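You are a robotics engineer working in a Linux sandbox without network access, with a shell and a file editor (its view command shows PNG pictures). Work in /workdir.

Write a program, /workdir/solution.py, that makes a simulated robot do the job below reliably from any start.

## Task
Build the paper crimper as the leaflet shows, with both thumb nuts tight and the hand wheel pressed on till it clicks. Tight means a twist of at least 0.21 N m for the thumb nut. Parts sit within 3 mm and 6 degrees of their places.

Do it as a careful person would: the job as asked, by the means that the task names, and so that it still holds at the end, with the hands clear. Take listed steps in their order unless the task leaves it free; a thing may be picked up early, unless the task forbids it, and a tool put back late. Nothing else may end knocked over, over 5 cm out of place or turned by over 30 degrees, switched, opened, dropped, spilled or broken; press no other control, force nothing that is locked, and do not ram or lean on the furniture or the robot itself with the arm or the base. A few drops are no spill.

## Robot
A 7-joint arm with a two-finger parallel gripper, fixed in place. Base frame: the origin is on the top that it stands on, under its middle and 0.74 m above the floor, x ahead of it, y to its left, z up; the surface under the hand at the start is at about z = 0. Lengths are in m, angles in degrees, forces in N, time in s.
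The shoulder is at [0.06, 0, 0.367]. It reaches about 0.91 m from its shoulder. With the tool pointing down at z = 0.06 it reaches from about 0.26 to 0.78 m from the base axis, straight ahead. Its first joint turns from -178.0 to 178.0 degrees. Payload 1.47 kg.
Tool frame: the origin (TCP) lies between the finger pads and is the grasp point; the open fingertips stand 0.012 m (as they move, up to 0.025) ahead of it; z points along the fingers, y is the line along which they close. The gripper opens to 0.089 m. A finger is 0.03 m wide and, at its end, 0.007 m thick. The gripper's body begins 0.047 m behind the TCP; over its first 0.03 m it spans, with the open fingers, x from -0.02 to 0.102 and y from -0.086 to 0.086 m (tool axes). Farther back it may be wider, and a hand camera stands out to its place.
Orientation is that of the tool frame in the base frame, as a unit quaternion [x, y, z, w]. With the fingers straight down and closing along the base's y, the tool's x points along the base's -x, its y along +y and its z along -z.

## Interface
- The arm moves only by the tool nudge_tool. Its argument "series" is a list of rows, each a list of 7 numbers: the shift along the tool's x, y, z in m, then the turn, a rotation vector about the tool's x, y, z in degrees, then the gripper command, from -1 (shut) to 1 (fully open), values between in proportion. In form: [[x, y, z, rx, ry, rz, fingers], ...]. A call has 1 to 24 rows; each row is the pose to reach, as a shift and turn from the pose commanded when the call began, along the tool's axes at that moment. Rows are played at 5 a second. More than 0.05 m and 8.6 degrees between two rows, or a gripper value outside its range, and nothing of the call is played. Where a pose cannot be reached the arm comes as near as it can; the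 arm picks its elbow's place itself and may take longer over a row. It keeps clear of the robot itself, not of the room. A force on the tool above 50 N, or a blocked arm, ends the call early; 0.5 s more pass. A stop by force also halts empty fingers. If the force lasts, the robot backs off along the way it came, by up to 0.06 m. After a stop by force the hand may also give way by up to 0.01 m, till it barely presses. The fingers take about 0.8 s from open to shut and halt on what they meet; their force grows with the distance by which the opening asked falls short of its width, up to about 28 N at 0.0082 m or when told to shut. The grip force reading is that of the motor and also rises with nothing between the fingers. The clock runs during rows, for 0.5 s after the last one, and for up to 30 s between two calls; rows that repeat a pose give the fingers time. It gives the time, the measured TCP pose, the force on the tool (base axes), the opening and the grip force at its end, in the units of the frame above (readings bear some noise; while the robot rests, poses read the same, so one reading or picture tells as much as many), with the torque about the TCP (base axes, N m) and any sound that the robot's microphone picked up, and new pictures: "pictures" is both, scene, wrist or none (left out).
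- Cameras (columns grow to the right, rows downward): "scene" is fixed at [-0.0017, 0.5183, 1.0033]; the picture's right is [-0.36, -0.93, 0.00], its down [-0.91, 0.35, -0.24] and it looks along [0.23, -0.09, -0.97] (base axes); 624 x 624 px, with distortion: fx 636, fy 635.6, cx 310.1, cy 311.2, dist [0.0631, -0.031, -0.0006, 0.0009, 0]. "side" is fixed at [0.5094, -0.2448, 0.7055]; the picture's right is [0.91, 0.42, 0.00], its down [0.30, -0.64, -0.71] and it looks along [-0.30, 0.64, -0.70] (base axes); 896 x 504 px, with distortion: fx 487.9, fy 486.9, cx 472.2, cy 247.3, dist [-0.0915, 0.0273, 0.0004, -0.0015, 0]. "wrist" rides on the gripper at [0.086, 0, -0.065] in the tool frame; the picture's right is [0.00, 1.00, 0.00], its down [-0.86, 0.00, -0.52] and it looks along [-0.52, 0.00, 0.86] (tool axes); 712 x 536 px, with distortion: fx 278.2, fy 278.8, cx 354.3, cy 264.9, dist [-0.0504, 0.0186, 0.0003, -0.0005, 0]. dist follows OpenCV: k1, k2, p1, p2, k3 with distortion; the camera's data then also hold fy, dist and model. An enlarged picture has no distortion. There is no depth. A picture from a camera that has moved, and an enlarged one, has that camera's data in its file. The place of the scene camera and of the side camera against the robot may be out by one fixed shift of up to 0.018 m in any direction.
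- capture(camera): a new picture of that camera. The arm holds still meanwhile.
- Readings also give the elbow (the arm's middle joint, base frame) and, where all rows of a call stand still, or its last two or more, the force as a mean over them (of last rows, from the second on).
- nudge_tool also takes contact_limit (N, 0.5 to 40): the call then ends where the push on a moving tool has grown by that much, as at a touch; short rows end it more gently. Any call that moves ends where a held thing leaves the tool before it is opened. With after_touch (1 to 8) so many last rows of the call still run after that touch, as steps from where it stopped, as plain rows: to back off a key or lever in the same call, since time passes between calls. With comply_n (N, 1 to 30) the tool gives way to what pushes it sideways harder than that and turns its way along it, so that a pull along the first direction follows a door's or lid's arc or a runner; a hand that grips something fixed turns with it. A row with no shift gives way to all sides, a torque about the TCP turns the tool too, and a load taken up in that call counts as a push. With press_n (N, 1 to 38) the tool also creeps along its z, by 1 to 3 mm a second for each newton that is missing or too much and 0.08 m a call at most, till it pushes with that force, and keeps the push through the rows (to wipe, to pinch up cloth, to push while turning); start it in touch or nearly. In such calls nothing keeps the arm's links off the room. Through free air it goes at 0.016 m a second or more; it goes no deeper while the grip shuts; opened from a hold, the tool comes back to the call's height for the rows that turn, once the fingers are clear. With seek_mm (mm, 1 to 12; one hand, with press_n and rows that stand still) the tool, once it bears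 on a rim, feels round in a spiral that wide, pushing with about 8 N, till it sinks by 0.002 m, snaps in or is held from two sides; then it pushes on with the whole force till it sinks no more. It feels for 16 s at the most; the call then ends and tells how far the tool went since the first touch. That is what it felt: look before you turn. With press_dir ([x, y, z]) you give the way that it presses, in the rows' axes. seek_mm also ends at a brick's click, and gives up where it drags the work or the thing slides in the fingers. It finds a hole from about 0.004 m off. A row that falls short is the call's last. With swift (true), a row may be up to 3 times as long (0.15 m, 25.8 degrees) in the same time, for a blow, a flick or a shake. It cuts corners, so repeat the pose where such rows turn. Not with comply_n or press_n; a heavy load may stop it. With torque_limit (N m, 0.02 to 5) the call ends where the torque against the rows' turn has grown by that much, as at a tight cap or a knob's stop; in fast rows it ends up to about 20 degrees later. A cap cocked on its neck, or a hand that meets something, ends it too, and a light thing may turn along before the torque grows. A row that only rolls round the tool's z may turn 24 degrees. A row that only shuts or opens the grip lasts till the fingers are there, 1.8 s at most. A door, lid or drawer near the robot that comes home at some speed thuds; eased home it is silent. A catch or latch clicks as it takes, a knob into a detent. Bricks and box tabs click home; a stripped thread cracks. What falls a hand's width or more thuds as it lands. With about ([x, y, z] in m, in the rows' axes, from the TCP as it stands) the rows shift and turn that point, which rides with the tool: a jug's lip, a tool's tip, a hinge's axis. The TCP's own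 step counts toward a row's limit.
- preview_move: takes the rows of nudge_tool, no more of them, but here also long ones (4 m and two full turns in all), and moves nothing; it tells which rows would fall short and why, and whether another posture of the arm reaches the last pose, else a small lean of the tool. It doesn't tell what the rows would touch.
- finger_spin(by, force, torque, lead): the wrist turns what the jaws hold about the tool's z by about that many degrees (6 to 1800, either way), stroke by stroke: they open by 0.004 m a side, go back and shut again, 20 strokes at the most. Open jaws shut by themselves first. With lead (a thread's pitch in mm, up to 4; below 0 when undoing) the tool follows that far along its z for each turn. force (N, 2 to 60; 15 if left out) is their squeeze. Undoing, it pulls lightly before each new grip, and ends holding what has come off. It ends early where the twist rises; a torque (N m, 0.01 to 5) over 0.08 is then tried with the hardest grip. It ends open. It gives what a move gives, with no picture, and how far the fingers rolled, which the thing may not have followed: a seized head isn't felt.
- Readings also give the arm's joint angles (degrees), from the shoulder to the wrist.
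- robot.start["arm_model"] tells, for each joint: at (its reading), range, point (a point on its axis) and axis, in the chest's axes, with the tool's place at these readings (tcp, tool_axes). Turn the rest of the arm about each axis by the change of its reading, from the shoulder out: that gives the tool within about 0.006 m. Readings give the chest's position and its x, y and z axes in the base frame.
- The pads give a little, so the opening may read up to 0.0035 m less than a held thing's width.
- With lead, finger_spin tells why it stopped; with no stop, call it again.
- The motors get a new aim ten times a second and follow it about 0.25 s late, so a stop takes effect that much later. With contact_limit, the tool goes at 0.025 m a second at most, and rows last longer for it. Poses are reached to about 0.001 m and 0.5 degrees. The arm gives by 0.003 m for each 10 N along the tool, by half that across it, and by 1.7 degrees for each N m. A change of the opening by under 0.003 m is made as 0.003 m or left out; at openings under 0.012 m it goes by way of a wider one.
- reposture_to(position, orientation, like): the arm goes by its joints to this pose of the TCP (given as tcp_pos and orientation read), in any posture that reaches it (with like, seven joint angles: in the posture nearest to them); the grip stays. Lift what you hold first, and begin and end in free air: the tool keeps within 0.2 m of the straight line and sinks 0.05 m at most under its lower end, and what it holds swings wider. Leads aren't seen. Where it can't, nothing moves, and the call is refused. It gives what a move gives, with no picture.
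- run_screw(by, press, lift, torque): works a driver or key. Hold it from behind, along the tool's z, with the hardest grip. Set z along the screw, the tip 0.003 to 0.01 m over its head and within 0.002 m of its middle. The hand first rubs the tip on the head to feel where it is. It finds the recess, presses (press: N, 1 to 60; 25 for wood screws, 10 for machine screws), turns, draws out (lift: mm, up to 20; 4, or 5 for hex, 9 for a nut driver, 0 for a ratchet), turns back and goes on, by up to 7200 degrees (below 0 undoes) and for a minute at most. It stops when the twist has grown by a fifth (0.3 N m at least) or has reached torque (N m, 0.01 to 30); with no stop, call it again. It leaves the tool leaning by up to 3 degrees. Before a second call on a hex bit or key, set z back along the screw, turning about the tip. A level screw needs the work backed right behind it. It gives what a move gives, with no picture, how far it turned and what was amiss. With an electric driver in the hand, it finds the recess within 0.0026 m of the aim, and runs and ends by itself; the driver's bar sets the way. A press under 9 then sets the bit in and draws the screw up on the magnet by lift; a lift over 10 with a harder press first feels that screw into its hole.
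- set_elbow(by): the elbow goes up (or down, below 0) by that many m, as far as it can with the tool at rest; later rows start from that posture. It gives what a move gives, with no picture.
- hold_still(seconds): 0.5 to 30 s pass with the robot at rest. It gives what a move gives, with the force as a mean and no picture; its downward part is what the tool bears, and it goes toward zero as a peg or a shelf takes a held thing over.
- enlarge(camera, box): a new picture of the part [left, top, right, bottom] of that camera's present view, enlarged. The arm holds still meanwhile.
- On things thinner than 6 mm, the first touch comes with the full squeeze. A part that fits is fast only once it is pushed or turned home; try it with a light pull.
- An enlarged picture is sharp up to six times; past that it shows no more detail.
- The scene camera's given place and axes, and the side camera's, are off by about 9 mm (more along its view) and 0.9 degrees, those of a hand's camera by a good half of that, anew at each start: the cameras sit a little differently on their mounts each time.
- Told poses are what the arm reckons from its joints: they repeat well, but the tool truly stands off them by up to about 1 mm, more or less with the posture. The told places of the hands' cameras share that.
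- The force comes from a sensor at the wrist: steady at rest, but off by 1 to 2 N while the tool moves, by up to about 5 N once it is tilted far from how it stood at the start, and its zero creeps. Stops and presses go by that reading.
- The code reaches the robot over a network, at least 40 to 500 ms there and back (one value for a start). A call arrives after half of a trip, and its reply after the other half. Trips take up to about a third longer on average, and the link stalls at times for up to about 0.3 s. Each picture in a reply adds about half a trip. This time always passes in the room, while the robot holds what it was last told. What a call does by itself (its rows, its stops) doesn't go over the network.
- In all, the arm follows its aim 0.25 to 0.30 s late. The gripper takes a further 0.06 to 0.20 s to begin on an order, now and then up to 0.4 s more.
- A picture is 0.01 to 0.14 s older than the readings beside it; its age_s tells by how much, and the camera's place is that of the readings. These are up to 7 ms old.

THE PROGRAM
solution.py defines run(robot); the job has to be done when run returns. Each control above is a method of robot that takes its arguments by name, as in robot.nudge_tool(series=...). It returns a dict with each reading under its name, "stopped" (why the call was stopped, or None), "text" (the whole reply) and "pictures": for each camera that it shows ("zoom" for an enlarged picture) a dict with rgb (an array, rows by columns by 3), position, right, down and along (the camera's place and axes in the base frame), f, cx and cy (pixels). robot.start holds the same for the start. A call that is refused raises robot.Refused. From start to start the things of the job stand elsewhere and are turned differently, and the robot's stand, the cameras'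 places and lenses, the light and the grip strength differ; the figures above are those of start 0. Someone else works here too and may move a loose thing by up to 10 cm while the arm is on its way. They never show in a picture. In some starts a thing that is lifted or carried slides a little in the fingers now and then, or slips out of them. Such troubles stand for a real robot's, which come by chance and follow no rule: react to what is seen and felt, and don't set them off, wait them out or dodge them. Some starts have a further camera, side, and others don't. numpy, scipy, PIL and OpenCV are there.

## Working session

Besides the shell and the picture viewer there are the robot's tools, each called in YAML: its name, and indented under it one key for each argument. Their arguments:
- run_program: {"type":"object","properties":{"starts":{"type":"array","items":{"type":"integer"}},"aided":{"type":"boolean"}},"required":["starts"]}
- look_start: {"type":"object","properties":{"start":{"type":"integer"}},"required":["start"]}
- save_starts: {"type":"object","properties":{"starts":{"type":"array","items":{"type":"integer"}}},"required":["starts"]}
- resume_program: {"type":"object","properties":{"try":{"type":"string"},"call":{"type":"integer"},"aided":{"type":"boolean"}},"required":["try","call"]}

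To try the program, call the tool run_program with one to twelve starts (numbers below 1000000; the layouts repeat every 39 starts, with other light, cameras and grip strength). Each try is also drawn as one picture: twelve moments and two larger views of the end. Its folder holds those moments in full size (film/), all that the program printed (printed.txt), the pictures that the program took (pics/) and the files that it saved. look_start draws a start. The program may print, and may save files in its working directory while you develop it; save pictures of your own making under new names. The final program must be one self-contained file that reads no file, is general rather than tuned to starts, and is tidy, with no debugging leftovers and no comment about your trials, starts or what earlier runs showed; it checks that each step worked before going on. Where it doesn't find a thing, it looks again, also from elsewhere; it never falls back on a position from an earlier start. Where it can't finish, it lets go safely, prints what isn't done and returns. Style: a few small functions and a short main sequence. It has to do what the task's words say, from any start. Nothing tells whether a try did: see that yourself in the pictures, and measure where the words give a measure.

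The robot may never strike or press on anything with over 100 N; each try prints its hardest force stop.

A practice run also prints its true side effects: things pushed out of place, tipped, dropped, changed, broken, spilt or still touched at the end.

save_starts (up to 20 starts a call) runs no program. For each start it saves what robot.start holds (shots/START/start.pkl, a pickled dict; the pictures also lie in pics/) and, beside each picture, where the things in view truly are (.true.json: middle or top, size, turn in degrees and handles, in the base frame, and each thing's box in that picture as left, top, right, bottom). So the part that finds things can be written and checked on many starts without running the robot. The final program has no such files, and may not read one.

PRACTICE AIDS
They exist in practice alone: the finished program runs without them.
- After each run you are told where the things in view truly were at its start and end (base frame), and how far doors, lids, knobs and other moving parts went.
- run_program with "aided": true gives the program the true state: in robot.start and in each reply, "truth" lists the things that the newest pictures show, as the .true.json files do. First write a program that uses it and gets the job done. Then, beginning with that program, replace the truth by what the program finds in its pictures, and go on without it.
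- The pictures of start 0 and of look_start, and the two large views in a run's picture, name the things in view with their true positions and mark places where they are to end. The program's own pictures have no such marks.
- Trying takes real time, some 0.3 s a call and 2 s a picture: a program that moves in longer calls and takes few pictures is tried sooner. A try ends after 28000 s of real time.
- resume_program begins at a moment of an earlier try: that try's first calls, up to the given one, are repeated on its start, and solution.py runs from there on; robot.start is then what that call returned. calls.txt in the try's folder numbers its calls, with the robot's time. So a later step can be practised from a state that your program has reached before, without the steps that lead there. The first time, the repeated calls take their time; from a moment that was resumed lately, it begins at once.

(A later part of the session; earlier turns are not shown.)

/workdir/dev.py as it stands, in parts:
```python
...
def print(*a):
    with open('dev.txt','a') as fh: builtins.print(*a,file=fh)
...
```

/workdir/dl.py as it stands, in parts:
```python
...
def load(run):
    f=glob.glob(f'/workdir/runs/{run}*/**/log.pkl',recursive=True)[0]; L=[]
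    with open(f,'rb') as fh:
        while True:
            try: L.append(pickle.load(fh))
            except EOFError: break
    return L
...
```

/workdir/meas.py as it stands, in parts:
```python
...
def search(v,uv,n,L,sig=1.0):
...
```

```bash
cd /workdir && cat src/55_job.py
```

```text
# ---------------------------------------------------------------- picking

HAND_ROOM = [Prism(rect(-26, 26, -80, 80), -120, -42), Prism(rect(20, 106, -22, 22), -100, -44),
             Prism(rect(-72, -20, -45, 45), -150, -84), Prism(rect(-20, 20, -55, 55), -42, -8)]


def strain(tool):
    """How badly a tool pose suits the arm."""
    roll, reach = abs(to_polar(tool)[3]), stretch(tool)
    return 100 * (roll > 160) + roll / 100 + 200 * max(0, 0.35 - reach) + 300 * max(0, reach - 0.96) + 5 * reach


def clashes(bench, tool):
    points = apply(inv(tool), np.vstack([apply(T, kind.shape.points) for kind, T in bench.crimper]))
    return any(prism.holds(points).any() for prism in HAND_ROOM)


def choose_grip(bench, step, poses, blocked):
    """Of a part's poses that look alike and of its grips, those that suit the arm and the surroundings best."""
    def cost(option):
        rank, T, grip = option
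        return (strain(T @ grip) + strain(bench.frame @ step.place @ grip) + 0.5 * rank + 12 * abs((T @ grip)[2, 1])
                + 100 * clashes(bench, within_reach(T @ grip)) + 30 * hindered(T @ grip, blocked))

    level = [T for T in poses if tilt_of(T) < 37]
    return min(((rank, T, grip) for T in level for rank, grip in enumerate(step.grips)), key=cost)[1:]


def hindered(tool, blocked):
    """How often the fingers have met something on their way to this pose."""
    return sum(np.allclose(tool[:3, :3], other[:3, :3], atol=0.15) and np.allclose(tool[:3, 3], other[:3, 3], atol=4 * MM)
               for other in blocked)


def grasp(bench, kind, T, grip, width):
    """Come down on a part, looking before and after, and shut the fingers on it."""
    arm, spread = bench.arm, spread_of(kind) / 2
    arm.asked = width + 14 * MM
    arm.travel(drawn_back(T @ grip, 0.07))
    views = [arm.view(kind.box(T, 1.3))]
    seen, share = identify(views[0], kind, T, spread, bench.crimper)
    if share < SURE or seen[:3, 0] @ T[:3, 0] < 0.8:
        raise Mishap('it is not where it was seen')
    T = seen
    arm.move(drawn_back(T @ grip, 0.05))
    for _ in range(3):
        goal = within_reach(T @ grip)
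        if not arm.feel(goal, 5, 4 * MM) and np.linalg.norm((goal - arm.tool)[:3, 3]) > 4 * MM:
            arm.blocked.append(T @ grip)
            raise Mishap('the fingers met something')
        views.append(arm.view(kind.box(T, 1.3)))
        seen, share = fit(views[-1:], kind, T, spread, bench.crimper)
        if share < SURE - 0.2:
            raise Mishap('it is not where it was seen')
        still = np.linalg.norm((seen - T)[:3, 3]) < 3 * MM
        T = fit(views, kind, seen, spread / 2, bench.crimper)[0] if still else seen
        if np.linalg.norm((within_reach(T @ grip) - arm.tool)[:3, 3]) < 2.5 * MM:
            break
    arm.set_fingers(0)
    if abs(arm.opening - width) > 3.5 * MM:
        raise Mishap('the fingers did not close on it')
    off = inv(arm.tool) @ T @ grip
    arm.load = Load(kind, width, pose(off[:3, 3] * [1, 0, 1], turn_of(off) * Y) @ inv(grip), T)


def set_down(bench, T):
    """Stand the load on the bench in this pose, let go, and look at it."""
    arm = bench.arm
    goal = within_reach(T @ inv(arm.load.held))
    arm.travel(raised(goal, 0.04))
    arm.feel(raised(goal, 4 * MM), 4)
    arm.feel(raised(goal, -3 * MM), 3, 1 * MM)
    arm.let_go()
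    bench.look_near(T[:3, 3])


def tipping_grip(kind, T, heading, pitches):
    """A grip from this heading that goes as deep as it can while the fingertips stay off the bench at
    both pitches, and the width of the part in it."""
    tool = facing_down(apply(T, kind.middle), heading, pitches[0])
    points = apply(inv(tool) @ T, kind.shape.points)
    ups = np.array([[np.sin(p), 0, -np.cos(p)] for p in np.radians(pitches)])
    floors = (points @ ups.T).min(0) + 2.5 * MM

    def depth(x):
        corners = x + HALF_FINGER * MM * np.array([[-1], [1]])
        return min(12 * MM, np.min((floors - corners * ups[:, 0]) / ups[:, 2]))

    x = max(np.arange(-9, 10) * MM, key=lambda x: depth(x) - 0.2 * abs(x))
    width = np.ptp(points[:, 1])
    return inv(T) @ tool @ pose([x, 0, depth(x) - fingertip(width)]), width


def tipped(T, heading, angle):
    """A part's turn after the hand, holding it from this heading, has pitched by the angle."""
    return pose(turn=facing_down(0 * Z, heading)[:3, 1] * angle) @ pose(turn=turn_of(T))


def righting_headings(kind, T):
    """The headings from which a quarter turn of the hand brings a fallen part nearer to upright."""
    spans = [(T @ turn)[:3, axis] for turn in kind.turns for axis in (0, 1) if kind.size[axis] < 0.07]
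    headings = [np.degrees(np.arctan2(y, x)) + side for x, y, z in spans if abs(z) < 0.3 for side in (90, -90)]
    return [h for h in headings if kind.uprightness(tipped(T, h, 90)) > kind.uprightness(T) + 0.5]


def turn_over(bench, kind, T):
    """Bring a fallen part to a free spot on the mat; if it is there, give it a quarter turn towards upright."""
    def cost(option):
        tool = T @ tipping_grip(kind, T, sum(option), pitches)[0]
        return strain(tool) + 100 * clashes(bench, tool) + 30 * hindered(tool, arm.blocked)

    arm, pitches, options = bench.arm, (-20, 60), [(heading, 0) for heading in righting_headings(kind, T)]
    if not options:
        raise Mishap('it lies so that it cannot be stood up')
    if bench.spot is None or np.linalg.norm((T[:3, 3] - bench.spot)[:2]) > 0.05 or min(map(cost, options)) > 100:
        look_out, _ = max(bench.survey.values(), key=lambda seen: roomiest(seen[1])[0])
        bench.spot = roomiest(bench.look_round(look_out))[1]
        pitches, options = (0, 0), options + [(heading, 180) for heading, _ in options]
    heading, flip = min(options, key=cost)
    grasp(bench, kind, T, *tipping_grip(kind, T, heading + flip, pitches))
    arm.move(raised(arm.tool, 0.06))
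    inwards = bearing(bench.spot) + 125 * np.sign(wrap(bearing(bench.frame[:3, 3]) - bearing(bench.spot)))
    set_down(bench, kind.stood(pose(turn=Z * (inwards - heading)) @ tipped(T, heading, np.ptp(pitches)), bench.spot))


def fetch(bench, step):
    """Find a part, stand it up if it has fallen over, and lift it."""
    arm, kind = bench.arm, step.kind
    for _ in range(6):
        T = bench.find(kind)
        if kind.uprightness(T) > 0.85:
            grasp(bench, kind, *choose_grip(bench, step, [T @ turn for turn in kind.turns], arm.blocked), step.width)
            return arm.move(raised(arm.tool, 0.06))
        turn_over(bench, kind, T)
    raise Mishap('it would not stand up')


# ---------------------------------------------------------------- fitting

NUDGES = np.array([(0, 0), (0, -0.7), (0, 0.7), (-0.8, 0), (0.8, 0), *ring(1.4, sides=7), *ring(0.6, sides=4, start=45)]) * MM


def follow_load(bench, view):
    """Correct the load's pose in the hand by a view; it may have slid since it was last seen."""
    load = bench.arm.load
    near, far = (fit([view], load.kind, view.tool @ load.held, [slid, 0.3, slid, 0.5, 2 * slid, 0.5],
                     bench.crimper, view.tool[:3, :3]) for slid in (1.5, 5))
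    T, share = far if far[1] > near[1] + 0.08 else near
    if share > SURE - 0.15:
        load.held = inv(view.tool) @ T


def tool_at(bench, step, short, nudge=(0, 0)):
    """The tool pose that holds the load so far short of its place, and nudged across its way."""
    way = unit(step.entry)
    shift = short * way + nudge[0] * np.cross(Y, way) + nudge[1] * Y
    return bench.frame @ pose(shift) @ step.place @ inv(bench.arm.load.held)


def short_of(bench, step, held):
    """How far a part so held stands from its place, along its way in."""
    return dot(apply(inv(bench.frame), (bench.arm.tool @ held)[:3, 3]) - step.place[:3, 3], unit(step.entry))


def backed_out(bench, step, by):
    return pose(bench.frame[:3, :3] @ unit(step.entry) * by) @ bench.arm.tool


def carry(bench, step):
    """Take the load to above its place."""
    arm = bench.arm
    bench.sight_frame(step)
    follow_load(bench, arm.view(step.kind.box(arm.tool @ arm.load.held, 1.5)))
    arm.move(overhead(tool_at(bench, step, np.linalg.norm(step.entry) + 12 * MM)))


def aim(bench, step):
    """Hold the load before its place and look at both."""
    arm = bench.arm
    arm.move(tool_at(bench, step, np.linalg.norm(step.entry) + 12 * MM))
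    T = arm.tool @ arm.load.held
    view = arm.view(np.vstack([step.kind.box(T, 1.2), surroundings(T)]))
    follow_load(bench, view)
    bench.follow_frame(view, 1, [(step.kind, view.tool @ arm.load.held)])


def put_in(bench, step):
    """Feel the load into its place, a little to one side each time that it catches."""
    arm = bench.arm
    for i, nudge in enumerate(NUDGES):
        if i % 4 == 0:
            aim(bench, step)
            short = np.linalg.norm(step.entry) + 1 * MM
        arm.move(tool_at(bench, step, short + 2 * MM, nudge))
        DEV['err']('entry', bench, step, arm.load.held)
        for left, pace in ((4 * MM, 2.5 * MM), (-0.7 * MM, 1 * MM)):
            if short > step.free + left and not arm.feel(tool_at(bench, step, step.free + left, nudge), 7, pace):
                break
        short = short_of(bench, step, arm.load.held)
        DEV['err']('end', bench, step, arm.load.held)
        if short < step.free + 1.8 * MM:
            return
        arm.move(backed_out(bench, step, 2 * MM))
    aim(bench, step)
    raise Mishap('it would not go in')


def tighten(bench, step):
    """Spin a nut down its stud till it is tight."""
    arm, held = bench.arm, bench.arm.load.held
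    arm.load = None
    for _ in range(6):
        arm.call('finger_spin', by=1800, force=20, torque=0.3, lead=1.25)
        DEV['err']('spin', bench, step, held)
        if 'twist' in (arm.now['stopped'] or '') and short_of(bench, step, held) < 2.5 * MM:
            return
    raise Mishap('it would not come tight')


def press_on(bench, step):
    """Push the wheel along its shaft till it clicks. If no click is heard, try it with a light pull."""
    arm = bench.arm
    for beyond in np.array([0, 1.5, 3, 4.5]) * MM:
        arm.feel(backed_out(bench, step, -short_of(bench, step, arm.load.held) - beyond), 18, 1 * MM)
        DEV['err']('press', bench, step, arm.load.held)
        if 'snap' in arm.heard or 'click' in arm.heard:
            return arm.move(backed_out(bench, step, beyond))
    if arm.feel(backed_out(bench, step, 10 * MM), 4, 1 * MM):
        aim(bench, step)
        raise Mishap('it would not click on')


def do(bench, step, again):
    """Carry out one step of the leaflet and see that it worked. At a second go the part may be in or near its place."""
    arm, kind, off = bench.arm, step.kind, None
    if again:
        bench.sight_frame(step)
        off = bench.off_place(step, bench.close_up(kind, bench.frame @ step.place, -100), (0, 0.5, 1), 3)
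    if off is None:
        fetch(bench, step)
        carry(bench, step)
    elif seated(off) and kind not in (NUT, WHEEL):
        return
    else:
        grasp(bench, kind, *choose_grip(bench, step, [bench.frame @ step.place @ off], arm.blocked), step.width)
    arm.heard = ''
    if off is None or short_of(bench, step, arm.load.held) > step.free + 1.8 * MM:
        put_in(bench, step)
    if kind is NUT:
        tighten(bench, step)
    if kind is WHEEL:
        press_on(bench, step)
    arm.let_go()
    if not bench.sits(step):
        raise Mishap('it does not sit in its place')


def free_hand(bench):
    """Put back what is held, and get the fingers clear."""
    if bench.arm.load:
        set_down(bench, bench.arm.load.source)
    else:
        bench.arm.let_go()


def persist(bench, kind, action):
    """Try an action; after a mishap free the hand, look where the part may have fallen, and try again."""
    trouble = None
    for _ in range(6):
        try:
            if trouble:
                bench.astray |= {kind} - {FRAME}
                free_hand(bench)
            if isinstance(trouble, Slip):
                bench.look_near(bench.arm.tool[:3, 3])
            return action(again=trouble is not None)
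        except Mishap as mishap:
            trouble = mishap
            print('MISHAP', mishap)
    raise Mishap(f'with the {kind.name}, {trouble}')


def run(robot):
    bench = Bench(Arm(robot))
    try:
        persist(bench, FRAME, lambda again: bench.measure_frame())
        for step in STEPS:
            DEV['state'](bench, step)
            persist(bench, step.kind, functools.partial(do, bench, step))
            bench.done.append(step)
    except Mishap as mishap:
        DEV['say'](f'Stopped: {mishap}. Not fitted: {", ".join(step.kind.name for step in STEPS[len(bench.done):])}.')
        with contextlib.suppress(Mishap):
            free_hand(bench)
    with contextlib.suppress(Mishap):
        bench.arm.travel(look_outs(0)[0])
```

```bash
cd /workdir && cat dev.py; cat ev.sh; cat best.sh; ls runs | tail -8
```

```text
# ================================================================ dev only
import pickle, time as _time, os, builtins, traceback
from PIL import Image
np.set_printoptions(precision=2, suppress=True, linewidth=200)
def print(*a):
    with open('dev.txt','a') as fh: builtins.print(*a,file=fh)
class Logged:
    def __init__(s,robot):
        s._r=robot; s.start=robot.start; s.Refused=robot.Refused; s.n=0; s.truth={}
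        s.write(robot.start,'start',{})
    def write(s,r,name,kw):
        e={k:v for k,v in r.items() if k!='pictures'}
        e['call']=name; e['n']=s.n; e['args']=kw
        e['pictures']={c:{k:(v if k!='rgb' else cv2.imencode('.jpg',v,[1,96])[1]) for k,v in p.items()} for c,p in (r.get('pictures') or {}).items()}
        with open('log.pkl','ab') as fh: pickle.dump(e,fh)
    def __getattr__(s,name):
        f=getattr(s._r,name)
        def call(**kw):
            r=f(**kw); s.n+=1; DEV['n']=s.n
            s.write(r,name,kw)
            st=r.get('stopped')
            if name=='reposture_to' and r['clock']-DEV.get('t',0)>9: print(f'   [{s.n}] repost t={r["clock"]-DEV.get("t",0):.1f}',np.round(r['joint angles']),np.round(np.array(r['tcp_pos'])-kw['position'],4)*1000)
            DEV['t']=r.get('clock',DEV.get('t',0))
            if st: print(f'   [{s.n}] {name} STOP',st[:24] if 'as much as was asked' in st else st[:200],r.get('contact_force'),r.get('ft_torque'))
            for l in r.get('text','').split('\n'):
                if 'sound' in l or 'heard' in l or 'click' in l or 'thud' in l or 'out of reach' in l: print(f'   [{s.n}] NOTE',l)
            return r
        return call
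DEV={'n':0,'k':0}
def _err(tag,job,step,held):
    e=inv(job.frame@step.place)@job.arm.tool@held; print(f"   [{DEV['n']}] {tag}",e[:3,3]*1000,turn_of(e),job.arm.now['contact_force'],job.arm.opening)
DEV['err']=_err
DEV['say']=lambda t:(builtins.print(t),print(t))
def _state(bench,step):
    print(f"== STEP {len(bench.done)} {step.kind.name} after call {DEV['n']} t={bench.arm.now['clock']}")
    pickle.dump((bench.arm.camera.mount,bench.frame,len(bench.done)),open(f"state{len(bench.done)}.pkl",'wb'))
DEV['state']=_state
_fit=fit
def fit(views,kind,T,spread,others=(),axes=np.eye(3)):
    T2,share=_fit(views,kind,T,spread,others,axes)
    DEV['k']+=1
    d=np.r_[(apply(T2,kind.middle)-apply(T,kind.middle))@axes*1000,turn_of(T2@inv(T))@axes]
    print(f"   [{DEV['n']}] f {kind.name.split()[1]} {share:.2f} by {d.round(1)} at {(T2[:3,3]*1000).round(1)} {yaw_of(T2):.1f}")
    if DEV.get('last')==(DEV['n'],kind): DEV['k']-=1
    DEV['last']=(DEV['n'],kind)
    v=views[-1]; im=v.rgb.copy()
    _,uv,n=v.edges(kind,T2,others)
    if len(uv):
        off,found=nearest_edges(v.contrast(uv,n,4))
        for a,o,g in zip(uv,off,found): cv2.circle(im,tuple((a*16).astype(int)),14,(255,255,0) if g and abs(o)<1.5 else (255,0,0),-1,cv2.LINE_AA,4)
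    Image.fromarray(im).save(f"fit{DEV['n']:03d}{kind.name.split()[1]}.jpg",quality=80)
    return T2,share
_run=run
def run(robot):
    t0=_time.time()
    try: _run(Logged(robot))
    except Exception: print(traceback.format_exc()); builtins.print(traceback.format_exc()[-300:])
    print('real',_time.time()-t0)
# events of a run, compact
grep -E '^(RESULT|MISHAP|==|DROP|TURN|Stopped|Traceback|not dropped|real)|NOTE|repost t=[2-9][0-9]' runs/$1/dev.txt | sed -E 's/== STEP ([0-9]+) .* after call ([0-9]+) t=([0-9]+).*/\n#\1 @\2 t\3/; s/RESULT [a-z]+ [a-z]+ \[([^]]*)\] \[[^]]*\] ([0-9.]+) ([0-9.]{1,4}).*/R[\1]\2,\3/; s/MISHAP it /M:/; s/ +/ /g' | tr '\n' '|' | sed 's/||/\n/g' | awk -v all="$2" 'all!="" || /M:|DROP|NOTE|Trace|Stopped/' | cut -c1-${3:-900}
sed -n "/== STEP $2 /,/== STEP $(($2+1)) /p" runs/$1/dev.txt | grep -vE ' f frame|RESULT|STOP stopped in row|repost' | sed -E 's/ by \[[^]]*\]//; s/ +/ /g' | awk '{k=$1; if($2=="f"){ if(k==last && $4>best){best=$4; line=$0} else if(k!=last){ if(line)print line; best=$4; line=$0}; last=k} else {if(line)print line; line=""; last=""; print}}' | sed 's/ f [a-z]* / /' | head -${3:-50} | cut -c1-110 | tr '\n' ';'; echo
019_start47
019_start53
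019_start84
019_start86
020_start47
020_start84
020_start86
020_start89
```

```bash
cd /workdir && ls runs/020_start84 | head -30; sh ev.sh 020_start84 1 2>/dev/null | cut -c1-200 | head -80
```

```text
calls.txt
dev.txt
film
film.png
fit034frame.jpg
fit037frame.jpg
fit040frame.jpg
fit043frame.jpg
fit046frame.jpg
fit050saddle.jpg
fit053saddle.jpg
fit056saddle.jpg
fit062frame.jpg
fit063saddle.jpg
fit066frame.jpg
fit066saddle.jpg
fit074frame.jpg
fit074saddle.jpg
fit079saddle.jpg
fit082saddle.jpg
fit085saddle.jpg
fit100frame.jpg
fit103frame.jpg
fit103saddle.jpg
fit108saddle.jpg
fit115saddle.jpg
fit122saddle.jpg
fit125saddle.jpg
fit143saddle.jpg
fit150saddle.jpg
|#0 @46 t74|R[-0.3 -0.33 -0.51]0.97,0
#1 @74 t128|DROP brass saddle [0.22 0.53 0.11]| [89] NOTE heard: thud|M:slipped out of the fingers|R[-1.73 -1.11 71.5 ]0.41,0|TURN brass saddle [0.23 0.55 0.02] [0. 1. 0.]|TURN brass saddle [0.05 0.38
#2 @207 t411|R[-0.02 0.53 -0.04]0.75,0.6
#3 @236 t488|R[-0.2 -0.28 -0.03]0.98,0.18
#4 @264 t541|DROP white spacer [0.28 0.59 0.11]|M:slipped out of the fingers|R[0.39 3.03 0.35]0.42,0.95|TURN white spacer [0.27 0.6 0.02] [ 0. 1. -0.]|TURN white spacer [0.04 0.39 0.02] [ 0. 1. -0.02]
#5 @399 t826|R[-0.66 -0.28 0.44]0.87,0.42
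#6 @427 t886|M:would not go in|R[6.53 1.33 8.82]0.26,0.84|R[-0.25 0. -0.38]0.95,0.32
#7 @555 t1089|DROP black keeper [0.21 0.42 0.14]| [570] NOTE heard: thud|M:slipped out of the fingers|R[-0.27 1.98 1.24]0.4,0.95|TURN black keeper [0.24 0.4 0.01] [1. 0. 0.]|MISHAP the fingers met som
```

```bash
cd /workdir && sed -n '/== STEP 6 /,/== STEP 7 /p' runs/020_start84/dev.txt | grep -vE 'RESULT' | sed -E 's/ +/ /g' | cut -c1-170 | head -90
```

```text
== STEP 6 black keeper after call 427 t=886.4
 [432] f keeper 0.92 by [ 0. -0.7 -0.2 0. 0. 4.8] at [210.5 595.1 2.8] 90.2
 [432] f keeper 0.91 by [ 0. 0. -0. 0. 0. 0.] at [210.5 595.1 2.8] 90.2
 [435] f keeper 0.97 by [-1.4 -0.3 0.4 0. 0. -0. ] at [209.1 594.8 3.1] -89.8
 [435] f keeper 0.97 by [ 0. 0. 0. 0. 0. -0.] at [209.1 594.8 3.1] -89.8
 [438] f keeper 0.88 by [-0. -0. 0.4 -0. 0. 0.1] at [209.1 594.8 3.5] -89.8
 [438] f keeper 0.94 by [ 0.3 0. 0.2 -0. -0. 0.1] at [209.4 594.8 3.7] -89.7
 [444] f frame 0.84 by [ 0.7 0.1 0. 0. -0. -0. ] at [248.9 237.5 -0.1] -90.8
 [445] f keeper 0.83 by [-0.9 0.1 1. 0. 1.2 -0.1] at [250.2 162.4 185.1] -90.9
 [445] f keeper 0.82 by [-1.2 0.1 1.4 0. 1.6 -0. ] at [250. 162.4 184.6] -91.0
 [448] f keeper 0.97 by [ 0.4 0. -0.9 0.1 -1.5 -0.3] at [247.5 157.5 121.2] -90.6
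 [448] f keeper 0.95 by [ 0.6 -0. -1.1 -0. -1.5 -0.1] at [247.7 157.5 121.4] -90.8
 [448] f frame 0.85 by [ 0. -0.2 0. -0. 0. 0.1] at [248.9 237.3 -0. ] -90.7
 [449] entry [-0.23 0.35 22.84] [-0.24 -0.07 0.06] [-0.5, 0.4, 0.0] 0.0188
 [450] nudge_tool STOP stopped in row 4: the fo [-1.2, 0.2, 0.1] [-0.07, -0.09, 0.02]
 [450] end [ 0.38 0.35 18.14] [-0.24 -0.07 0.06] [-1.2, 0.2, 0.1] 0.0188
 [452] entry [ 0.19 -0.48 20.24] [ 0.22 -0.06 0.06] [-0.5, 0.4, -0.3] 0.0188
 [453] nudge_tool STOP stopped in row 4: the fo [-1.1, 0.5, 0.5] [-0.07, -0.14, 0.02]
 [453] end [ 0.09 -0.48 17.34] [ 0.22 -0.06 0.06] [-1.1, 0.5, 0.5] 0.0188
 [455] entry [ 0.08 0.42 19.24] [ 0.22 -0.06 0.06] [-0.7, 0.3, -0.2] 0.0188
 [456] nudge_tool STOP stopped in row 3: the fo [-0.8, 0.0, 0.0] [-0.01, -0.11, 0.02]
 [456] end [ 0.08 0.05 17.94] [ 0.1 -0.06 0.18] [-0.8, 0.0, 0.0] 0.0188
 [458] entry [-0.55 0.08 19.74] [-0.01 -0.18 0.18] [-0.6, 0.2, -0.1] 0.0188
 [459] nudge_tool STOP stopped in row 3: the fo [-0.5, 0.3, -0.1] [-0.04, -0.07, 0.01]
 [459] end [-0.65 -0.23 17.64] [-0.01 -0.18 0.18] [-0.5, 0.3, -0.1] 0.0188
 [462] f keeper 0.94 by [ 0.1 0. -0.1 -0. 0. -0.2] at [247.8 157.5 120.5] -90.3
 [462] f keeper 0.94 by [ 0.1 0. -0.1 -0. 0. -0.2] at [247.8 157.5 120.5] -90.3
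 [462] f frame 0.85 by [-0.1 -0.2 0. -0. -0. -0.1] at [248.8 237.2 -0. ] -90.8
 [463] entry [ 0.9 -0.55 23.48] [ 0.02 0.36 -0.03] [-0.5, 0.3, -0.2] 0.0188
 [464] nudge_tool STOP stopped in row 4: the fo [-0.7, 0.5, 0.5] [-0.03, -0.1, 0.02]
 [464] end [ 0.6 -0.36 17.08] [ 0.02 0.36 -0.03] [-0.7, 0.5, 0.5] 0.0188
 [466] entry [ 1.93 0.46 19.18] [ 0.03 -0.21 -0.03] [-0.7, 0.4, -0.2] 0.0188
 [467] nudge_tool STOP stopped in row 3: the fo [-0.7, 0.6, 0.2] [-0.09, -0.11, 0.02]
 [467] end [ 1.63 0.55 18.38] [ 0.03 -0.21 -0.03] [-0.7, 0.6, 0.2] 0.0188
 [469] entry [ 1.63 0.45 20.18] [ 0.03 -0.21 -0.03] [-0.3, 0.8, 0.0] 0.0188
 [470] nudge_tool STOP stopped in row 3: the fo [-1.3, 0.4, 0.6] [-0.07, -0.07, 0.02]
 [470] end [ 0.62 1.07 18.77] [-0.09 -0.21 -0.03] [-1.3, 0.4, 0.6] 0.0188
 [472] entry [-1.62 1.12 20.77] [ 0.02 0.36 -0.03] [-1.0, 0.1, -0.1] 0.0188
 [473] nudge_tool STOP stopped in row 3: the fo [-1.2, -0.1, 0.5] [-0.02, -0.11, 0.01]
 [473] end [-1.52 0.95 18.67] [-0.09 0.36 -0.03] [-1.2, -0.1, 0.5] 0.0188
 [476] f keeper 0.95 by [ 0. 0. -0. -0. -0. -0.1] at [248.3 156.4 120.6] -90.7
 [476] f keeper 0.95 by [ 0. 0. -0. -0. -0. -0.1] at [248.3 156.4 120.6] -90.7
 [476] f frame 0.90 by [-0.3 -0.2 0. -0. -0. -0.1] at [248.6 236.9 0. ] -90.9
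 [477] entry [-1.25 0.18 22.98] [-0.02 -0.22 0.21] [-0.6, 0.1, -0.1] 0.0188
 [478] nudge_tool STOP stopped in row 4: the fo [-0.6, 0.0, 0.5] [-0.1, -0.11, 0.02]
 [478] end [-1.09 0.41 17.98] [-0.13 -0.33 0.21] [-0.6, 0.0, 0.5] 0.0188
 [480] entry [-1.27 -0.49 20.28] [-0.13 -0.33 -0.25] [-0.4, 0.3, 0.2] 0.0188
 [481] nudge_tool STOP stopped in row 3: the fo [-0.5, -0.3, 0.6] [-0.08, -0.08, 0.03]
 [481] end [-1.18 -0.16 18.18] [-0.25 -0.33 -0.37] [-0.5, -0.3, 0.6] 0.0188
 [483] entry [-0.5 -1.08 19.88] [-0.13 0.24 0.21] [-0.4, 0.4, -0.2] 0.0188
 [484] nudge_tool STOP stopped in row 4: the fo [-0.4, -0.3, 0.3] [-0.05, -0.04, 0.02]
 [484] end [-0.64 -1.02 17.38] [-0.36 0.13 0.32] [-0.4, -0.3, 0.3] 0.0188
 [486] entry [ 0.58 -2. 19.18] [-0.36 0.13 -0.25] [-0.3, 0.2, -0.3] 0.0188
 [487] nudge_tool STOP stopped in row 4: the fo [0.2, -0.1, 0.3] [0.04, -0.11, 0.01]
 [487] end [ 0.27 -0.97 17.28] [ 0.21 0.13 -0.25] [0.2, -0.1, 0.3] 0.0188
 [490] f keeper 0.96 by [ 0.1 0. -0. -0. -0.1 -0.1] at [247.7 156.5 120.7] -90.6
 [490] f keeper 0.96 by [ 0.1 0. -0. -0. -0.1 -0.1] at [247.7 156.5 120.7] -90.6
 [490] f frame 0.86 by [ 0.2 0.1 0. -0. 0. 0.1] at [248.8 237.1 0. ] -90.8
 [491] entry [ 0.6 -0.38 22.7 ] [-0.23 0.22 -0.26] [-0.6, 0.0, -0.1] 0.0188
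 [492] nudge_tool STOP stopped in row 4: the fo [-1.3, -0.2, 0.2] [-0.01, -0.12, 0.02]
 [492] end [ 0.6 0.48 17.9 ] [-0.12 0.22 -0.38] [-1.3, -0.2, 0.2] 0.0188
 [494] entry [-1. -0.17 19.9 ] [0.34 0.22 0.31] [-0.6, 0.0, -0.3] 0.0188
 [495] nudge_tool STOP stopped in row 3: the fo [-0.5, 0.2, 0.5] [-0.05, -0.08, 0.02]
 [495] end [-0.56 0.2 17.5 ] [ 0.11 -0.01 0.19] [-0.5, 0.2, 0.5] 0.0188
 [497] entry [-0.56 0.1 19.6 ] [ 0.11 -0.01 0.19] [-0.6, 0.2, 0.0] 0.0188
 [498] nudge_tool STOP stopped in row 3: the fo [-0.9, -0.3, 0.2] [-0.04, -0.11, 0.02]
 [498] end [-0.38 -1.1 17.31] [ 0.11 -0.12 0.19] [-0.9, -0.3, 0.2] 0.0188
 [500] entry [-0.39 -0.17 19.3 ] [-0. -0.12 0.31] [-0.7, 0.1, -0.1] 0.0188
 [501] nudge_tool STOP stopped in row 4: the fo [-0.9, 0.0, 0.5] [-0.02, -0.09, 0.01]
 [501] end [-0.09 -0.37 17.3 ] [-0. -0.12 0.31] [-0.9, 0.0, 0.5] 0.0188
 [504] f keeper 0.94 by [-0.1 0. 0. 0. -0.1 -0. ] at [248. 156.7 120.3] -91.0
 [504] f keeper 0.93 by [-0.1 0. 0.1 0. -0.1 -0. ] at [248. 156.7 120.3] -91.0
 [504] f frame 0.90 by [0. 0.2 0. 0. 0. 0.1] at [248.8 237.2 0. ] -90.8
MISHAP it would not go in
 [509] nudge_tool STOP stopped in row 8: the fo [-0.6, 0.3, 0.5] [-0.04, -0.11, 0.01]
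 [519] f frame 0.83 by [-0.1 -0.1 -0. -0. -0. 0. ] at [248.7 237.2 0. ] -90.8
 [522] f frame 0.79 by [-0. 0.1 -0. 0. -0. -0. ] at [248.7 237.2 0. ] -90.8
 [522] f keeper 0.22 by [-1.7 -4. -0.2 -0.1 -0.5 0.3] at [245.8 153.2 88.2] -90.5
 [522] f keeper 0.26 by [ 1.4 -6.6 -1.2 0.5 0.7 1. ] at [248.7 150.6 97.2] -89.8
 [522] f keeper 0.25 by [-1.2 -2.1 0.7 0.5 0.5 2.5] at [246.1 155.1 109. ] -88.3
 [523] repost t=10.0 [ 86. -25. -0. 141. -0. 65. 0.] [-0.4 0.2 -0.3]
 [532] f keeper 0.95 by [ 1.2 -0.7 -0.2 0. 0. 4.5] at [210.8 595.4 2.8] 89.7
 [532] f keeper 0.94 by [ 0. 0. -0. 0. 0. 0.] at [210.8 595.4 2.8] 89.7
 [535] f keeper 0.96 by [-1.1 -0.4 0.4 0. 0. -0. ] at [209.7 595. 3.2] -90.3
 [535] f keeper 0.96 by [ 0. 0. 0. 0. 0. -0.] at [209.8 595. 3.2] -90.3
 [538] f keeper 0.97 by [-0.2 0.1 0.4 -0. 0. 0.1] at [209.5 595.1 3.6] -90.2
 [538] f keeper 0.79 by [ 0. -0. 0. -0. 0. -0.1] at [209.6 595.1 3.6] -90.3
 [544] f frame 0.82 by [ 0.2 0.2 0. 0. -0. -0. ] at [248.9 237.4 0.1] -90.8
 [545] f keeper 0.82 by [-0.5 0.2 0.8 -0. 1.3 -0. ] at [251.5 160.9 186. ] -90.7
 [545] f keeper 0.79 by [-0.9 0.1 1.3 -0.1 1.8 0.1] at [251.2 160.9 185.5] -90.8
```

```bash
cd /workdir && sed -n '/== STEP 6 /,/== STEP 7 /p' runs/020_start84/dev.txt | sed -E 's/ +/ /g' | cut -c1-150 | tail -n +91 | head -20
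cat > ins.py <<'E'
import re,glob,sys,collections
import numpy as np
num=lambda s:[float(x) for x in s.split()]
out=collections.defaultdict(list)
for f in sorted(glob.glob('runs/0*/dev.txt')):
    r=int(f[5:8])
    if r<int(sys.argv[1]): continue
    step=None; seq=[]
    for l in list(open(f))+['== STEP 99 x']:
        m=re.match(r'== STEP (\d+)',l)
        if m:
            if seq: out[step].append((f[5:-8],seq))
            step=int(m[1]); seq=[]
        m=re.search(r'\] (entry|end) \[([^]]*)\] \[([^]]*)\]',l)
        if m:
            if m[1]=='entry': e=num(m[2])
            else: seq.append((e,num(m[2])))
for s in sorted(out):
    print(s,[len(q) for _,q in out[s]])
import pickle; pickle.dump(out,open('ins.pkl','wb'))
E
python ins.py 12
```

```text
 [545] f keeper 0.79 by [-0.9 0.1 1.3 -0.1 1.8 0.1] at [251.2 160.9 185.5] -90.8
 [548] f keeper 0.97 by [ 0.2 0. -0.7 0.1 -1.4 -0.3] at [247.6 158.1 120.5] -90.9
 [548] f keeper 0.98 by [ 0.3 0. -0.8 0. -1.4 -0.3] at [247.7 158. 120.6] -90.9
 [548] f frame 0.91 by [-0.2 -0.2 0. -0. -0. 0. ] at [248.6 237.3 0.1] -90.8
 [549] entry [ 0.31 -0.26 23.59] [-0.22 -0.27 0.46] [-0.7, 0.1, 0.0] 0.0188
 [551] end [ 0.16 -0.5 -0.61] [-0.23 0.19 0. ] [-4.1, 0.1, 2.2] 0.0188
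 [555] f frame 0.81 by [ 0.4 0.1 0.1 -0. -0. -0. ] at [249. 237.3 0.1] -90.8
 [555] f keeper 0.95 by [-0. 0.3 -0.4 -0.1 -0.1 -0.3] at [247.8 157.5 88.1] -91.1
RESULT black keeper [-0.25 0. -0.38] [ 0.07 -0.09 -0.31] 0.95 0.3225806451612903
== STEP 7 black keeper after call 555 t=1089.8Traceback (most recent call last):
  File "/workdir/ins.py", line 18, in <module>
    for s in sorted(out):
             ~~~~~~^^^^^
TypeError: '<' not supported between instances of 'int' and 'NoneType'
```

```bash
cd /workdir && sed -i 's/if seq: out/if seq and step is not None: out/' ins.py && python ins.py 12; python - <<'E'
import pickle
o=pickle.load(open('/workdir/ins.pkl','rb'))
for s in (6,7):
    for n,q in o[s]:
        if len(q)>1: print(s,n,' '.join(f'({e[0]:.1f},{e[1]:.1f}>{d[0]:.1f},{d[1]:.1f},{d[2]:.0f})' for e,d in q[-5:]))
E
```

```text
0 [1, 1, 1, 1, 1, 1, 1, 1, 1, 2, 1, 1, 1, 1, 1, 2]
1 [1, 1, 1, 1, 2, 1, 1, 1, 1, 1, 2, 2, 2, 1, 2, 1]
2 [1, 1, 2, 1, 1, 5, 1, 1, 1, 1, 1, 1, 1, 1, 1, 1]
3 [1, 2, 1, 1, 1, 1, 3, 1, 1, 1, 1, 1, 1, 1, 1, 1]
4 [1, 1, 1, 1, 2, 1, 1, 1, 4, 1, 2, 2, 1, 1, 1]
5 [1, 1, 1, 1, 1, 1, 1, 1, 1, 1, 1, 1, 1, 1]
6 [3, 3, 3, 2, 2, 1, 2, 2, 11, 1, 1, 17, 2, 2]
7 [3, 2, 4, 1, 1, 1, 2, 3, 1, 2, 1, 5]
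8 [1, 1, 1, 1, 1, 1, 1, 1, 1, 1, 1]
9 [2, 1, 1, 1, 1, 1, 1, 1, 1, 1, 1]
10 [1, 1, 1, 1, 1, 1, 1, 1, 1, 1]
11 [1, 1, 1, 2, 1, 2, 1, 1, 1, 1]
12 [1, 1, 1, 1, 1, 1, 1, 1, 1]
13 [5, 1, 1, 1]
6 017_start40 (-0.3,0.3>-0.2,0.3,18) (0.2,1.1>0.4,0.8,19) (0.5,-0.6>-0.1,-0.5,0)
6 017_start44 (-0.0,0.2>-0.6,0.4,17) (0.1,0.5>-0.3,0.5,17) (0.7,-0.7>-0.3,-0.6,0)
6 017_start70 (0.1,-0.2>-0.1,0.3,17) (0.5,1.1>-0.2,0.5,18) (-0.0,-0.3>0.0,-0.9,0)
6 018_start47 (-0.1,-0.3>-0.2,0.1,18) (0.1,-0.8>-0.3,-0.0,0)
6 018_start53 (-0.7,-0.1>-0.1,0.3,18) (0.2,-0.8>-0.1,-1.3,-0)
6 019_start47 (-0.1,0.3>-0.4,0.6,18) (0.2,-0.6>0.1,-0.4,0)
6 019_start53 (0.1,0.6>-0.8,0.4,17) (0.4,-0.3>0.0,-0.7,0)
6 019_start84 (1.7,0.9>1.5,1.2,19) (-0.2,1.5>-0.6,2.0,19) (-0.8,0.3>-1.2,0.7,18) (-1.4,-0.2>-1.3,-0.2,18) (-0.2,-1.4>-0.1,-1.4,-0)
6 020_start84 (0.6,-0.4>0.6,0.5,18) (-1.0,-0.2>-0.6,0.2,18) (-0.6,0.1>-0.4,-1.1,17) (-0.4,-0.2>-0.1,-0.4,17) (0.3,-0.3>0.2,-0.5,-1)
6 020_start86 (0.7,-0.8>-0.1,0.0,18) (-0.0,0.1>-0.1,-1.0,-0)
6 020_start89 (0.3,-0.1>-0.2,0.7,18) (-0.3,-0.4>-0.1,-1.1,-0)
7 017_start40 (0.3,-0.2>0.7,-0.6,17) (0.5,-0.6>0.5,-0.8,17) (-0.4,1.6>0.2,-0.9,0)
7 017_start44 (0.6,-0.4>0.2,-0.1,17) (0.4,-0.4>-0.3,-0.6,-0)
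7 017_start70 (-0.2,0.5>0.1,-0.5,17) (0.2,-1.6>-0.1,-1.1,18) (-0.1,0.6>-0.0,0.4,18) (-1.4,0.1>-0.3,0.1,0)
7 019_start47 (0.0,0.5>-0.0,0.5,17) (0.1,0.4>0.3,0.3,0)
7 019_start53 (0.3,-0.2>0.3,0.0,17) (0.0,0.9>0.7,0.2,18) (-0.8,-1.2>0.2,-0.5,-0)
7 020_start47 (0.6,-0.3>0.7,-0.6,18) (0.0,0.2>0.1,0.2,0)
7 020_start89 (0.2,0.3>0.3,-0.4,17) (-0.5,0.8>0.5,-0.4,17) (0.6,-0.6>0.1,-0.6,17) (0.3,0.7>1.5,0.1,18) (-0.5,0.2>-0.3,-0.5,-0)
```

```bash
cd /workdir && grep -l seek_mm -r --include=*.py --include=calls.txt --include=*.md --include=*.txt . 2>/dev/null | head; ls; ls *.md 2>/dev/null
```

```text
./x4.py
./runs/016_start78/solution.py
./runs/016_start53/solution.py
./runs/016_start47/solution.py
./runs/016_start40/solution.py
best.sh
build.sh
dev.py
devlog.py
dl.py
drop.py
dv.py
ed.py
ev.sh
frame0.pkl
frame1.pkl
ins.pkl
ins.py
lib.py
m2.py
m3.py
m4.py
m5.py
m_frame.py
meas.py
mont.py
mounts.pkl
names.py
ortho.py
pics
runs
scen.py
shots
solution.py
src
start0
t_a.py
t_b.py
t_b2.py
t_col.py
t_det.py
t_det2.py
t_ex.py
t_fit.py
t_grip.py
t_share.py
t_share2.py
t_w.py
tab.py
tab.txt
x1.py
x2.py
x3.py
x4.py
```

```bash
cd /workdir && grep -n -B12 -A14 seek_mm runs/016_start78/solution.py | cut -c1-150; grep -h -i -E 'seek|felt|spiral' runs/016_*/dev.txt | cut -c1-260 | head -20; grep -n seek_mm x4.py | cut -c1-200
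```

```text
836-    step=STEPS[0]; held=job.pick(step)
837-    if held is None: held=job.pick(step)
838-    job.go(overhead(job.frame@pose(step.entry)@step.place@inv(held)))
839-    sg=1 if robot.start['tcp_pos'][1]>0.25 else -1
840-    for off in ((1,0),(0,1),(2,0),(0,2),(1.5,1.5)):
841-        held=job.aim(step,held,8*MM)
842-        for m in range(4):
843-            goal=job.frame@pose(np.r_[off,0]*MM*sg)@step.place@inv(held)
844-            arm.move(raised(goal,0.076)); t=arm.now['clock']; e0=(inv(job.frame@step.place)@arm.tool@held)[:3,3]*1000
845-            if m==0: arm.feel(raised(goal,0.06),12)
846-            if m==1: arm.play(way_through([arm.tool,raised(goal,0.06)],2*MM),comply_n=1.5,contact_limit=12)
847-            if m==2:
848:                arm.feel(raised(goal,0.06),3); arm.play([arm.tool]*4,press_n=9,seek_mm=3)
849-            if m==3:
850-                arm.feel(raised(goal,0.06),3); arm.play([arm.tool]*6,press_n=7,comply_n=1)
851-            e=inv(job.frame@step.place)@arm.tool@held
852-            print('TEST',off,m,e0.round(1),'->',(e[:3,3]*1000).round(1),turn_of(e).round(1),arm.now['contact_force'],round(arm.now['clock']-t,1),[
853-            arm.move(raised(arm.tool,0.078-e[2,3]))
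854-    job.insert(step,held)
855-    for step in STEPS[1:3]:
856-        held=job.pick(step)
857-        if held is None: held=job.pick(step)
858-        job.insert(step,held)
859-
860-
861-# ================================================================ dev only
862-import pickle, time as _time, os, builtins, traceback
17:                arm.feel(raised(goal,0.06),3); arm.play([arm.tool]*4,press_n=9,seek_mm=3)
```

```bash
cd /workdir && for r in runs/016_*; do echo $r; grep -h -E '^TEST' $r/dev.txt $r/printed.txt | grep -E '\) [23] ' | sed -E 's/ +/ /g' | cut -c1-230; done; python - <<'E'
import pickle
n=0
with open('/workdir/runs/016_start78/log.pkl','rb') as f:
    while True:
        try: e=pickle.load(f)
        except EOFError: break
        if 'seek_mm' in e['args']:
            print(e['n'],e['stopped'],'|',e['text'][:300].replace('\n',' / ')); n+=1
            if n>3: break
E
```

```text
runs/016_start40
TEST (1, 0) 2 [ 1.3 0.4 75.7] -> [-0. -1.3 0.3] [-0.3 -0.1 -0.1] [-0.6, -0.4, 0.5] 17.0 ['the tool went since the first touch: [-0.0011, 0.0, -0.0001]']
TEST (1, 0) 3 [ 0.3 -0.4 75.8] -> [ 0.1 -0.7 59.2] [0. 0.3 0.2] [0.0, -0.1, -0.7] 3.5 []
TEST (0, 1) 2 [-0.7 1.2 76.4] -> [0.2 0.3 0.8] [-0.4 0.5 0.3] [-0.6, -1.0, 2.0] 14.0 ['the tool went since the first touch: [0.0, -0.0005, 0.0001]']
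TEST (0, 1) 3 [-0.6 -0.1 76.2] -> [ 0.2 0.5 44. ] [-0.1 0.2 0.2] [-0.3, -0.8, -0.7] 4.4 []
TEST (2, 0) 2 [ 1.8 -0.5 75.9] -> [ 0.2 -0.4 1.1] [-0.6 0.1 1.2] [-0.6, 0.8, 1.1] 17.5 ['the tool went since the first touch: [-0.0001, 0.0003, 0.0]']
TEST (2, 0) 3 [ 1.4 0. 76. ] -> [ 0.3 -0.5 60.5] [-0.2 0.1 0. ] [0.2, 0.7, 0.0] 3.5 []
TEST (0, 2) 2 [-0.2 2.1 75.9] -> [0.3 0.1 1.1] [ 0. -0.5 -0.1] [0.9, -0.8, 0.7] 9.1 ['the tool went since the first touch: [-0.0018, -0.0006, -0.0708]']
TEST (0, 2) 3 [-0.2 1.8 75.6] -> [ 0.5 0.1 65.6] [ 0.1 -0.1 -0.1] [0.9, 0.3, -0.8] 3.5 []
TEST (1.5, 1.5) 2 [ 1. 1.8 76.1] -> [ 0.9 -2. 1. ] [ 0.2 0.1 -0.2] [0.0, -0.8, 0.1] 17.6 ['the tool went since the first touch: [-0.0031, -0.0002, -0.0001]']
TEST (1.5, 1.5) 3 [ 1.1 1.6 75.8] -> [ 0.9 2.4 72.7] [ 0.4 0.3 -0.2] [0.9, -0.1, 4.2] 3.2 []
runs/016_start47
TEST (1, 0) 2 [-1.7 -0.1 76. ] -> [0. 0.2 0.8] [ 0. -0.2 0.1] [0.1, -0.2, -0.8] 7.5 ['the tool went since the first touch: [-0.0008, 0.0002, -0.0697]']
TEST (1, 0) 3 [-0.9 0.6 76. ] -> [-0. 0.2 58.4] [ 0.1 -0. 0. ] [-0.2, 0.2, -0.6] 3.2 []
TEST (0, 1) 2 [-0.3 -1.2 76.3] -> [ 0.1 -0.2 0.9] [0.2 0.2 0. ] [0.0, -0.4, 0.1] 8.6 ['the tool went since the first touch: [-0.0003, -0.0001, -0.0695]']
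TEST (0, 1) 3 [ 0.3 -0.8 75.8] -> [-0. 0. 54.9] [0.2 0.1 0. ] [0.0, -0.5, -0.4] 3.4 []
TEST (2, 0) 2 [-1.8 0.3 75.6] -> [-0. -0.1 -0.3] [-0.3 -0.3 -0.3] [-4.0, -0.1, 18.4] 10.7 ['the tool went since the first touch: [-0.0015, -0.0001, -0.0714]']
TEST (2, 0) 3 [-2.1 0.4 76.4] -> [-0.2 -0. 66.5] [-0.3 -0.3 0. ] [0.4, -1.1, -0.4] 3.3 []
TEST (0, 2) 2 [ 0.3 -2.1 76.3] -> [-0.4 -0.6 0.8] [ 0.3 0.1 -0. ] [1.6, -2.5, 7.8] 14.1 []
TEST (0, 2) 3 [-0.4 -1.6 75.9] -> [ 0.5 -0.8 62.4] [ 0.1 0. -0. ] [0.1, -0.5, -0.8] 3.3 []
TEST (1.5, 1.5) 2 [-1.4 -1.8 75.9] -> [-0.2 -0.4 -0. ] [-0.5 0.3 -0.3] [-1.2, 0.1, 12.6] 11.2 ['the tool went since the first touch: [-0.0003, -0.0012, -0.0708]']
TEST (1.5, 1.5) 3 [-1.3 -1.6 75.6] -> [-0.1 -0.2 68.6] [ 0.3 -0.1 -0.3] [1.7, -1.9, -0.1] 3.3 []
runs/016_start53
TEST (1, 0) 2 [ 0.2 0.6 76.2] -> [ 0.5 -1. -0.3] [-1.4 -0.5 0.1] [0.6, 0.8, 0.0] 8.7 ['the tool went since the first touch: [-0.0003, 0.0004, -0.0704]']
TEST (1, 0) 3 [ 1.3 0.1 75.7] -> [ 0.6 -1.1 63.7] [0.1 0.1 0.1] [1.6, 2.4, 0.3] 3.5 []
TEST (0, 1) 2 [-0.5 0.6 75.8] -> [ 0.5 -0.2 -4. ] [-1. -0.5 0.1] [0.4, 0.1, 0.6] 9.9 ['the tool went since the first touch: [0.0001, -0.0005, -0.0743]']
TEST (0, 1) 3 [-0.3 0.6 75.9] -> [-0. 0.6 50.4] [ 0.1 -0.3 0. ] [-0.3, 0.2, -0.8] 3.9 []
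TEST (2, 0) 2 [ 2.7 0.3 76.4] -> [ 0.6 -1.5 1.5] [-0.2 0.2 0. ] [-0.8, 0.8, 2.3] 9.7 ['the tool went since the first touch: [-0.0022, 0.0012, -0.0694]']
TEST (2, 0) 3 [ 1.7 0.2 76.3] -> [ 1.5 -1.1 69.5] [ 0.1 -0.1 -0.2] [-2.4, 1.0, 8.4] 3.6 []
TEST (0, 2) 2 [ 0.6 2.3 75.9] -> [ 0.6 -1.4 -0.2] [-1.1 -0.2 -0. ] [-0.3, 0.7, -0.9] 11.6 ['the tool went since the first touch: [-0.0028, 0.0003, -0.0717]']
TEST (0, 2) 3 [-0.1 1.8 76.1] -> [-0.5 3.3 71.2] [ 0.3 0.2 -0. ] [-0.3, 0.4, 6.9] 3.4 []
TEST (1.5, 1.5) 2 [ 1.4 1.6 76.4] -> [ 0.3 -0.7 -0.5] [-0.5 -0.2 0. ] [-0.1, 0.2, -0.6] 10.5 ['the tool went since the first touch: [-0.0026, 0.001, -0.0718]']
TEST (1.5, 1.5) 3 [ 1.1 1. 75.9] -> [ 0.4 2.3 71.3] [0.2 0.1 0.1] [-2.1, 0.4, 7.6] 3.5 []
runs/016_start78
TEST (1, 0) 2 [ 0.9 -0.1 76. ] -> [ 1.6 0.5 -0.8] [-0.9 0.2 0.2] [7.0, 3.2, 12.1] 24.0 ['the tool went since the first touch: [0.0001, -0.001, -0.0014]']
TEST (1, 0) 3 [ 2.5 -1.8 75.7] -> [ 2.6 -0.5 64.4] [-0.3 0.1 0.1] [0.5, 2.7, 0.4] 3.3 []
TEST (0, 1) 2 [ 0.1 1.4 76. ] -> [ 1. -0.6 0.4] [-1. -0.3 0.3] [-0.2, 0.5, 0.5] 19.7 ['the tool went since the first touch: [-0.0004, -0.0002, -0.0003]']
TEST (0, 1) 3 [ 0.4 1. 76.2] -> [ 1.6 -1.2 64.8] [-0.2 -0. -0.1] [0.2, 0.5, -0.3] 3.3 []
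TEST (2, 0) 2 [ 2.5 -0.5 76.1] -> [1. 0.2 0.7] [-0.5 0.6 0.2] [-0.1, 0.6, 0.6] 20.1 ['the tool went since the first touch: [0.0001, -0.0002, -0.0001]']
TEST (2, 0) 3 [ 2.2 -0.1 76.4] -> [ 1. 0.2 54.6] [-0.2 -0. 0.2] [0.6, 0.7, -0.1] 3.6 []
TEST (0, 2) 2 [ 0.1 2.6 76.6] -> [0.6 0.7 0.7] [-0.3 0. 0.3] [0.2, 0.5, 0.4] 8.8 ['the tool went since the first touch: [-0.0008, -0.0008, -0.0699]']
TEST (0, 2) 3 [-0.1 2.1 75.8] -> [ 0.8 1.5 66.3] [ 0.1 -0.1 -0.2] [0.6, 1.4, -0.5] 3.2 []
TEST (1.5, 1.5) 2 [ 1.8 2.1 76.6] -> [1. 1.5 0.9] [-0.2 0.1 0. ] [-0.8, 0.4, 0.9] 17.9 ['the tool went since the first touch: [-0.0002, -0.0003, 0.0]']
TEST (1.5, 1.5) 3 [ 1.6 1.6 76.3] -> [ 1.2 1.5 57.8] [-0.2 0.1 0. ] [0.3, 1.3, -0.2] 3.3 []
73 None | clock: 134.0 / tcp_pos: [0.2427, 0.2531, 0.0657] / orientation: [0.999, -0.033, -0.002, 0.0] / contact_force: [7.0, 3.2, 12.1] / mean force: [-0.62, 0.59, 5.56] / ft_torque: [0.03, 0.1, -0.04] / opening: 0.0187 / grip_force: 28.3 / joint angles: [23.8, 14.5, 22.5, 158.3, -32.4, 9.9, 81.5] / elbow: [0.162, 0.0671, 0.6
89 stopped in row 4: it sank and bears again, or is held from two sides; the commanded pose is now the measured one | clock: 172.8 / tcp_pos: [0.2407, 0.2524, 0.0652] / orientation: [0.999, -0.035, -0.012, 0.004] / contact_force: [-0.2, 0.5, 0.5] / mean force: [0.96, 0.68, 5.2] / ft_torque: [-0.04, 0.0, 0.02] / opening: 0.0187 / grip_force: 28.2 / joint angles: [18.0, 15.3, 27.8, 157.8, -32.8, 11.7, 81.4] / elbow: [0.1691, 0.0609, 0
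105 stopped in row 4: it sank and bears again, or is held from two sides; the commanded pose is now the measured one | clock: 212.3 / tcp_pos: [0.2397, 0.2518, 0.065] / orientation: [0.999, -0.038, -0.009, -0.004] / contact_force: [-0.1, 0.6, 0.6] / mean force: [0.84, 2.35, 3.74] / ft_torque: [-0.1, -0.02, 0.0] / opening: 0.0187 / grip_force: 27.4 / joint angles: [14.1, 15.9, 30.3, 158.0, -38.9, 11.0, 86.2] / elbow: [0.1739, 0.056, 0
121 stopped in row 4: it sank and bears again, or is held from two sides; the commanded pose is now the measured one | clock: 239.6 / tcp_pos: [0.2397, 0.2521, 0.0649] / orientation: [0.999, -0.038, -0.008, 0.001] / contact_force: [0.2, 0.5, 0.4] / mean force: [-0.02, 0.57, 2.37] / ft_torque: [-0.04, 0.01, 0.0] / opening: 0.0187 / grip_force: 28.1 / joint angles: [10.1, 16.9, 33.8, 157.2, -43.3, 12.9, 90.0] / elbow: [0.1799, 0.051, 0
```

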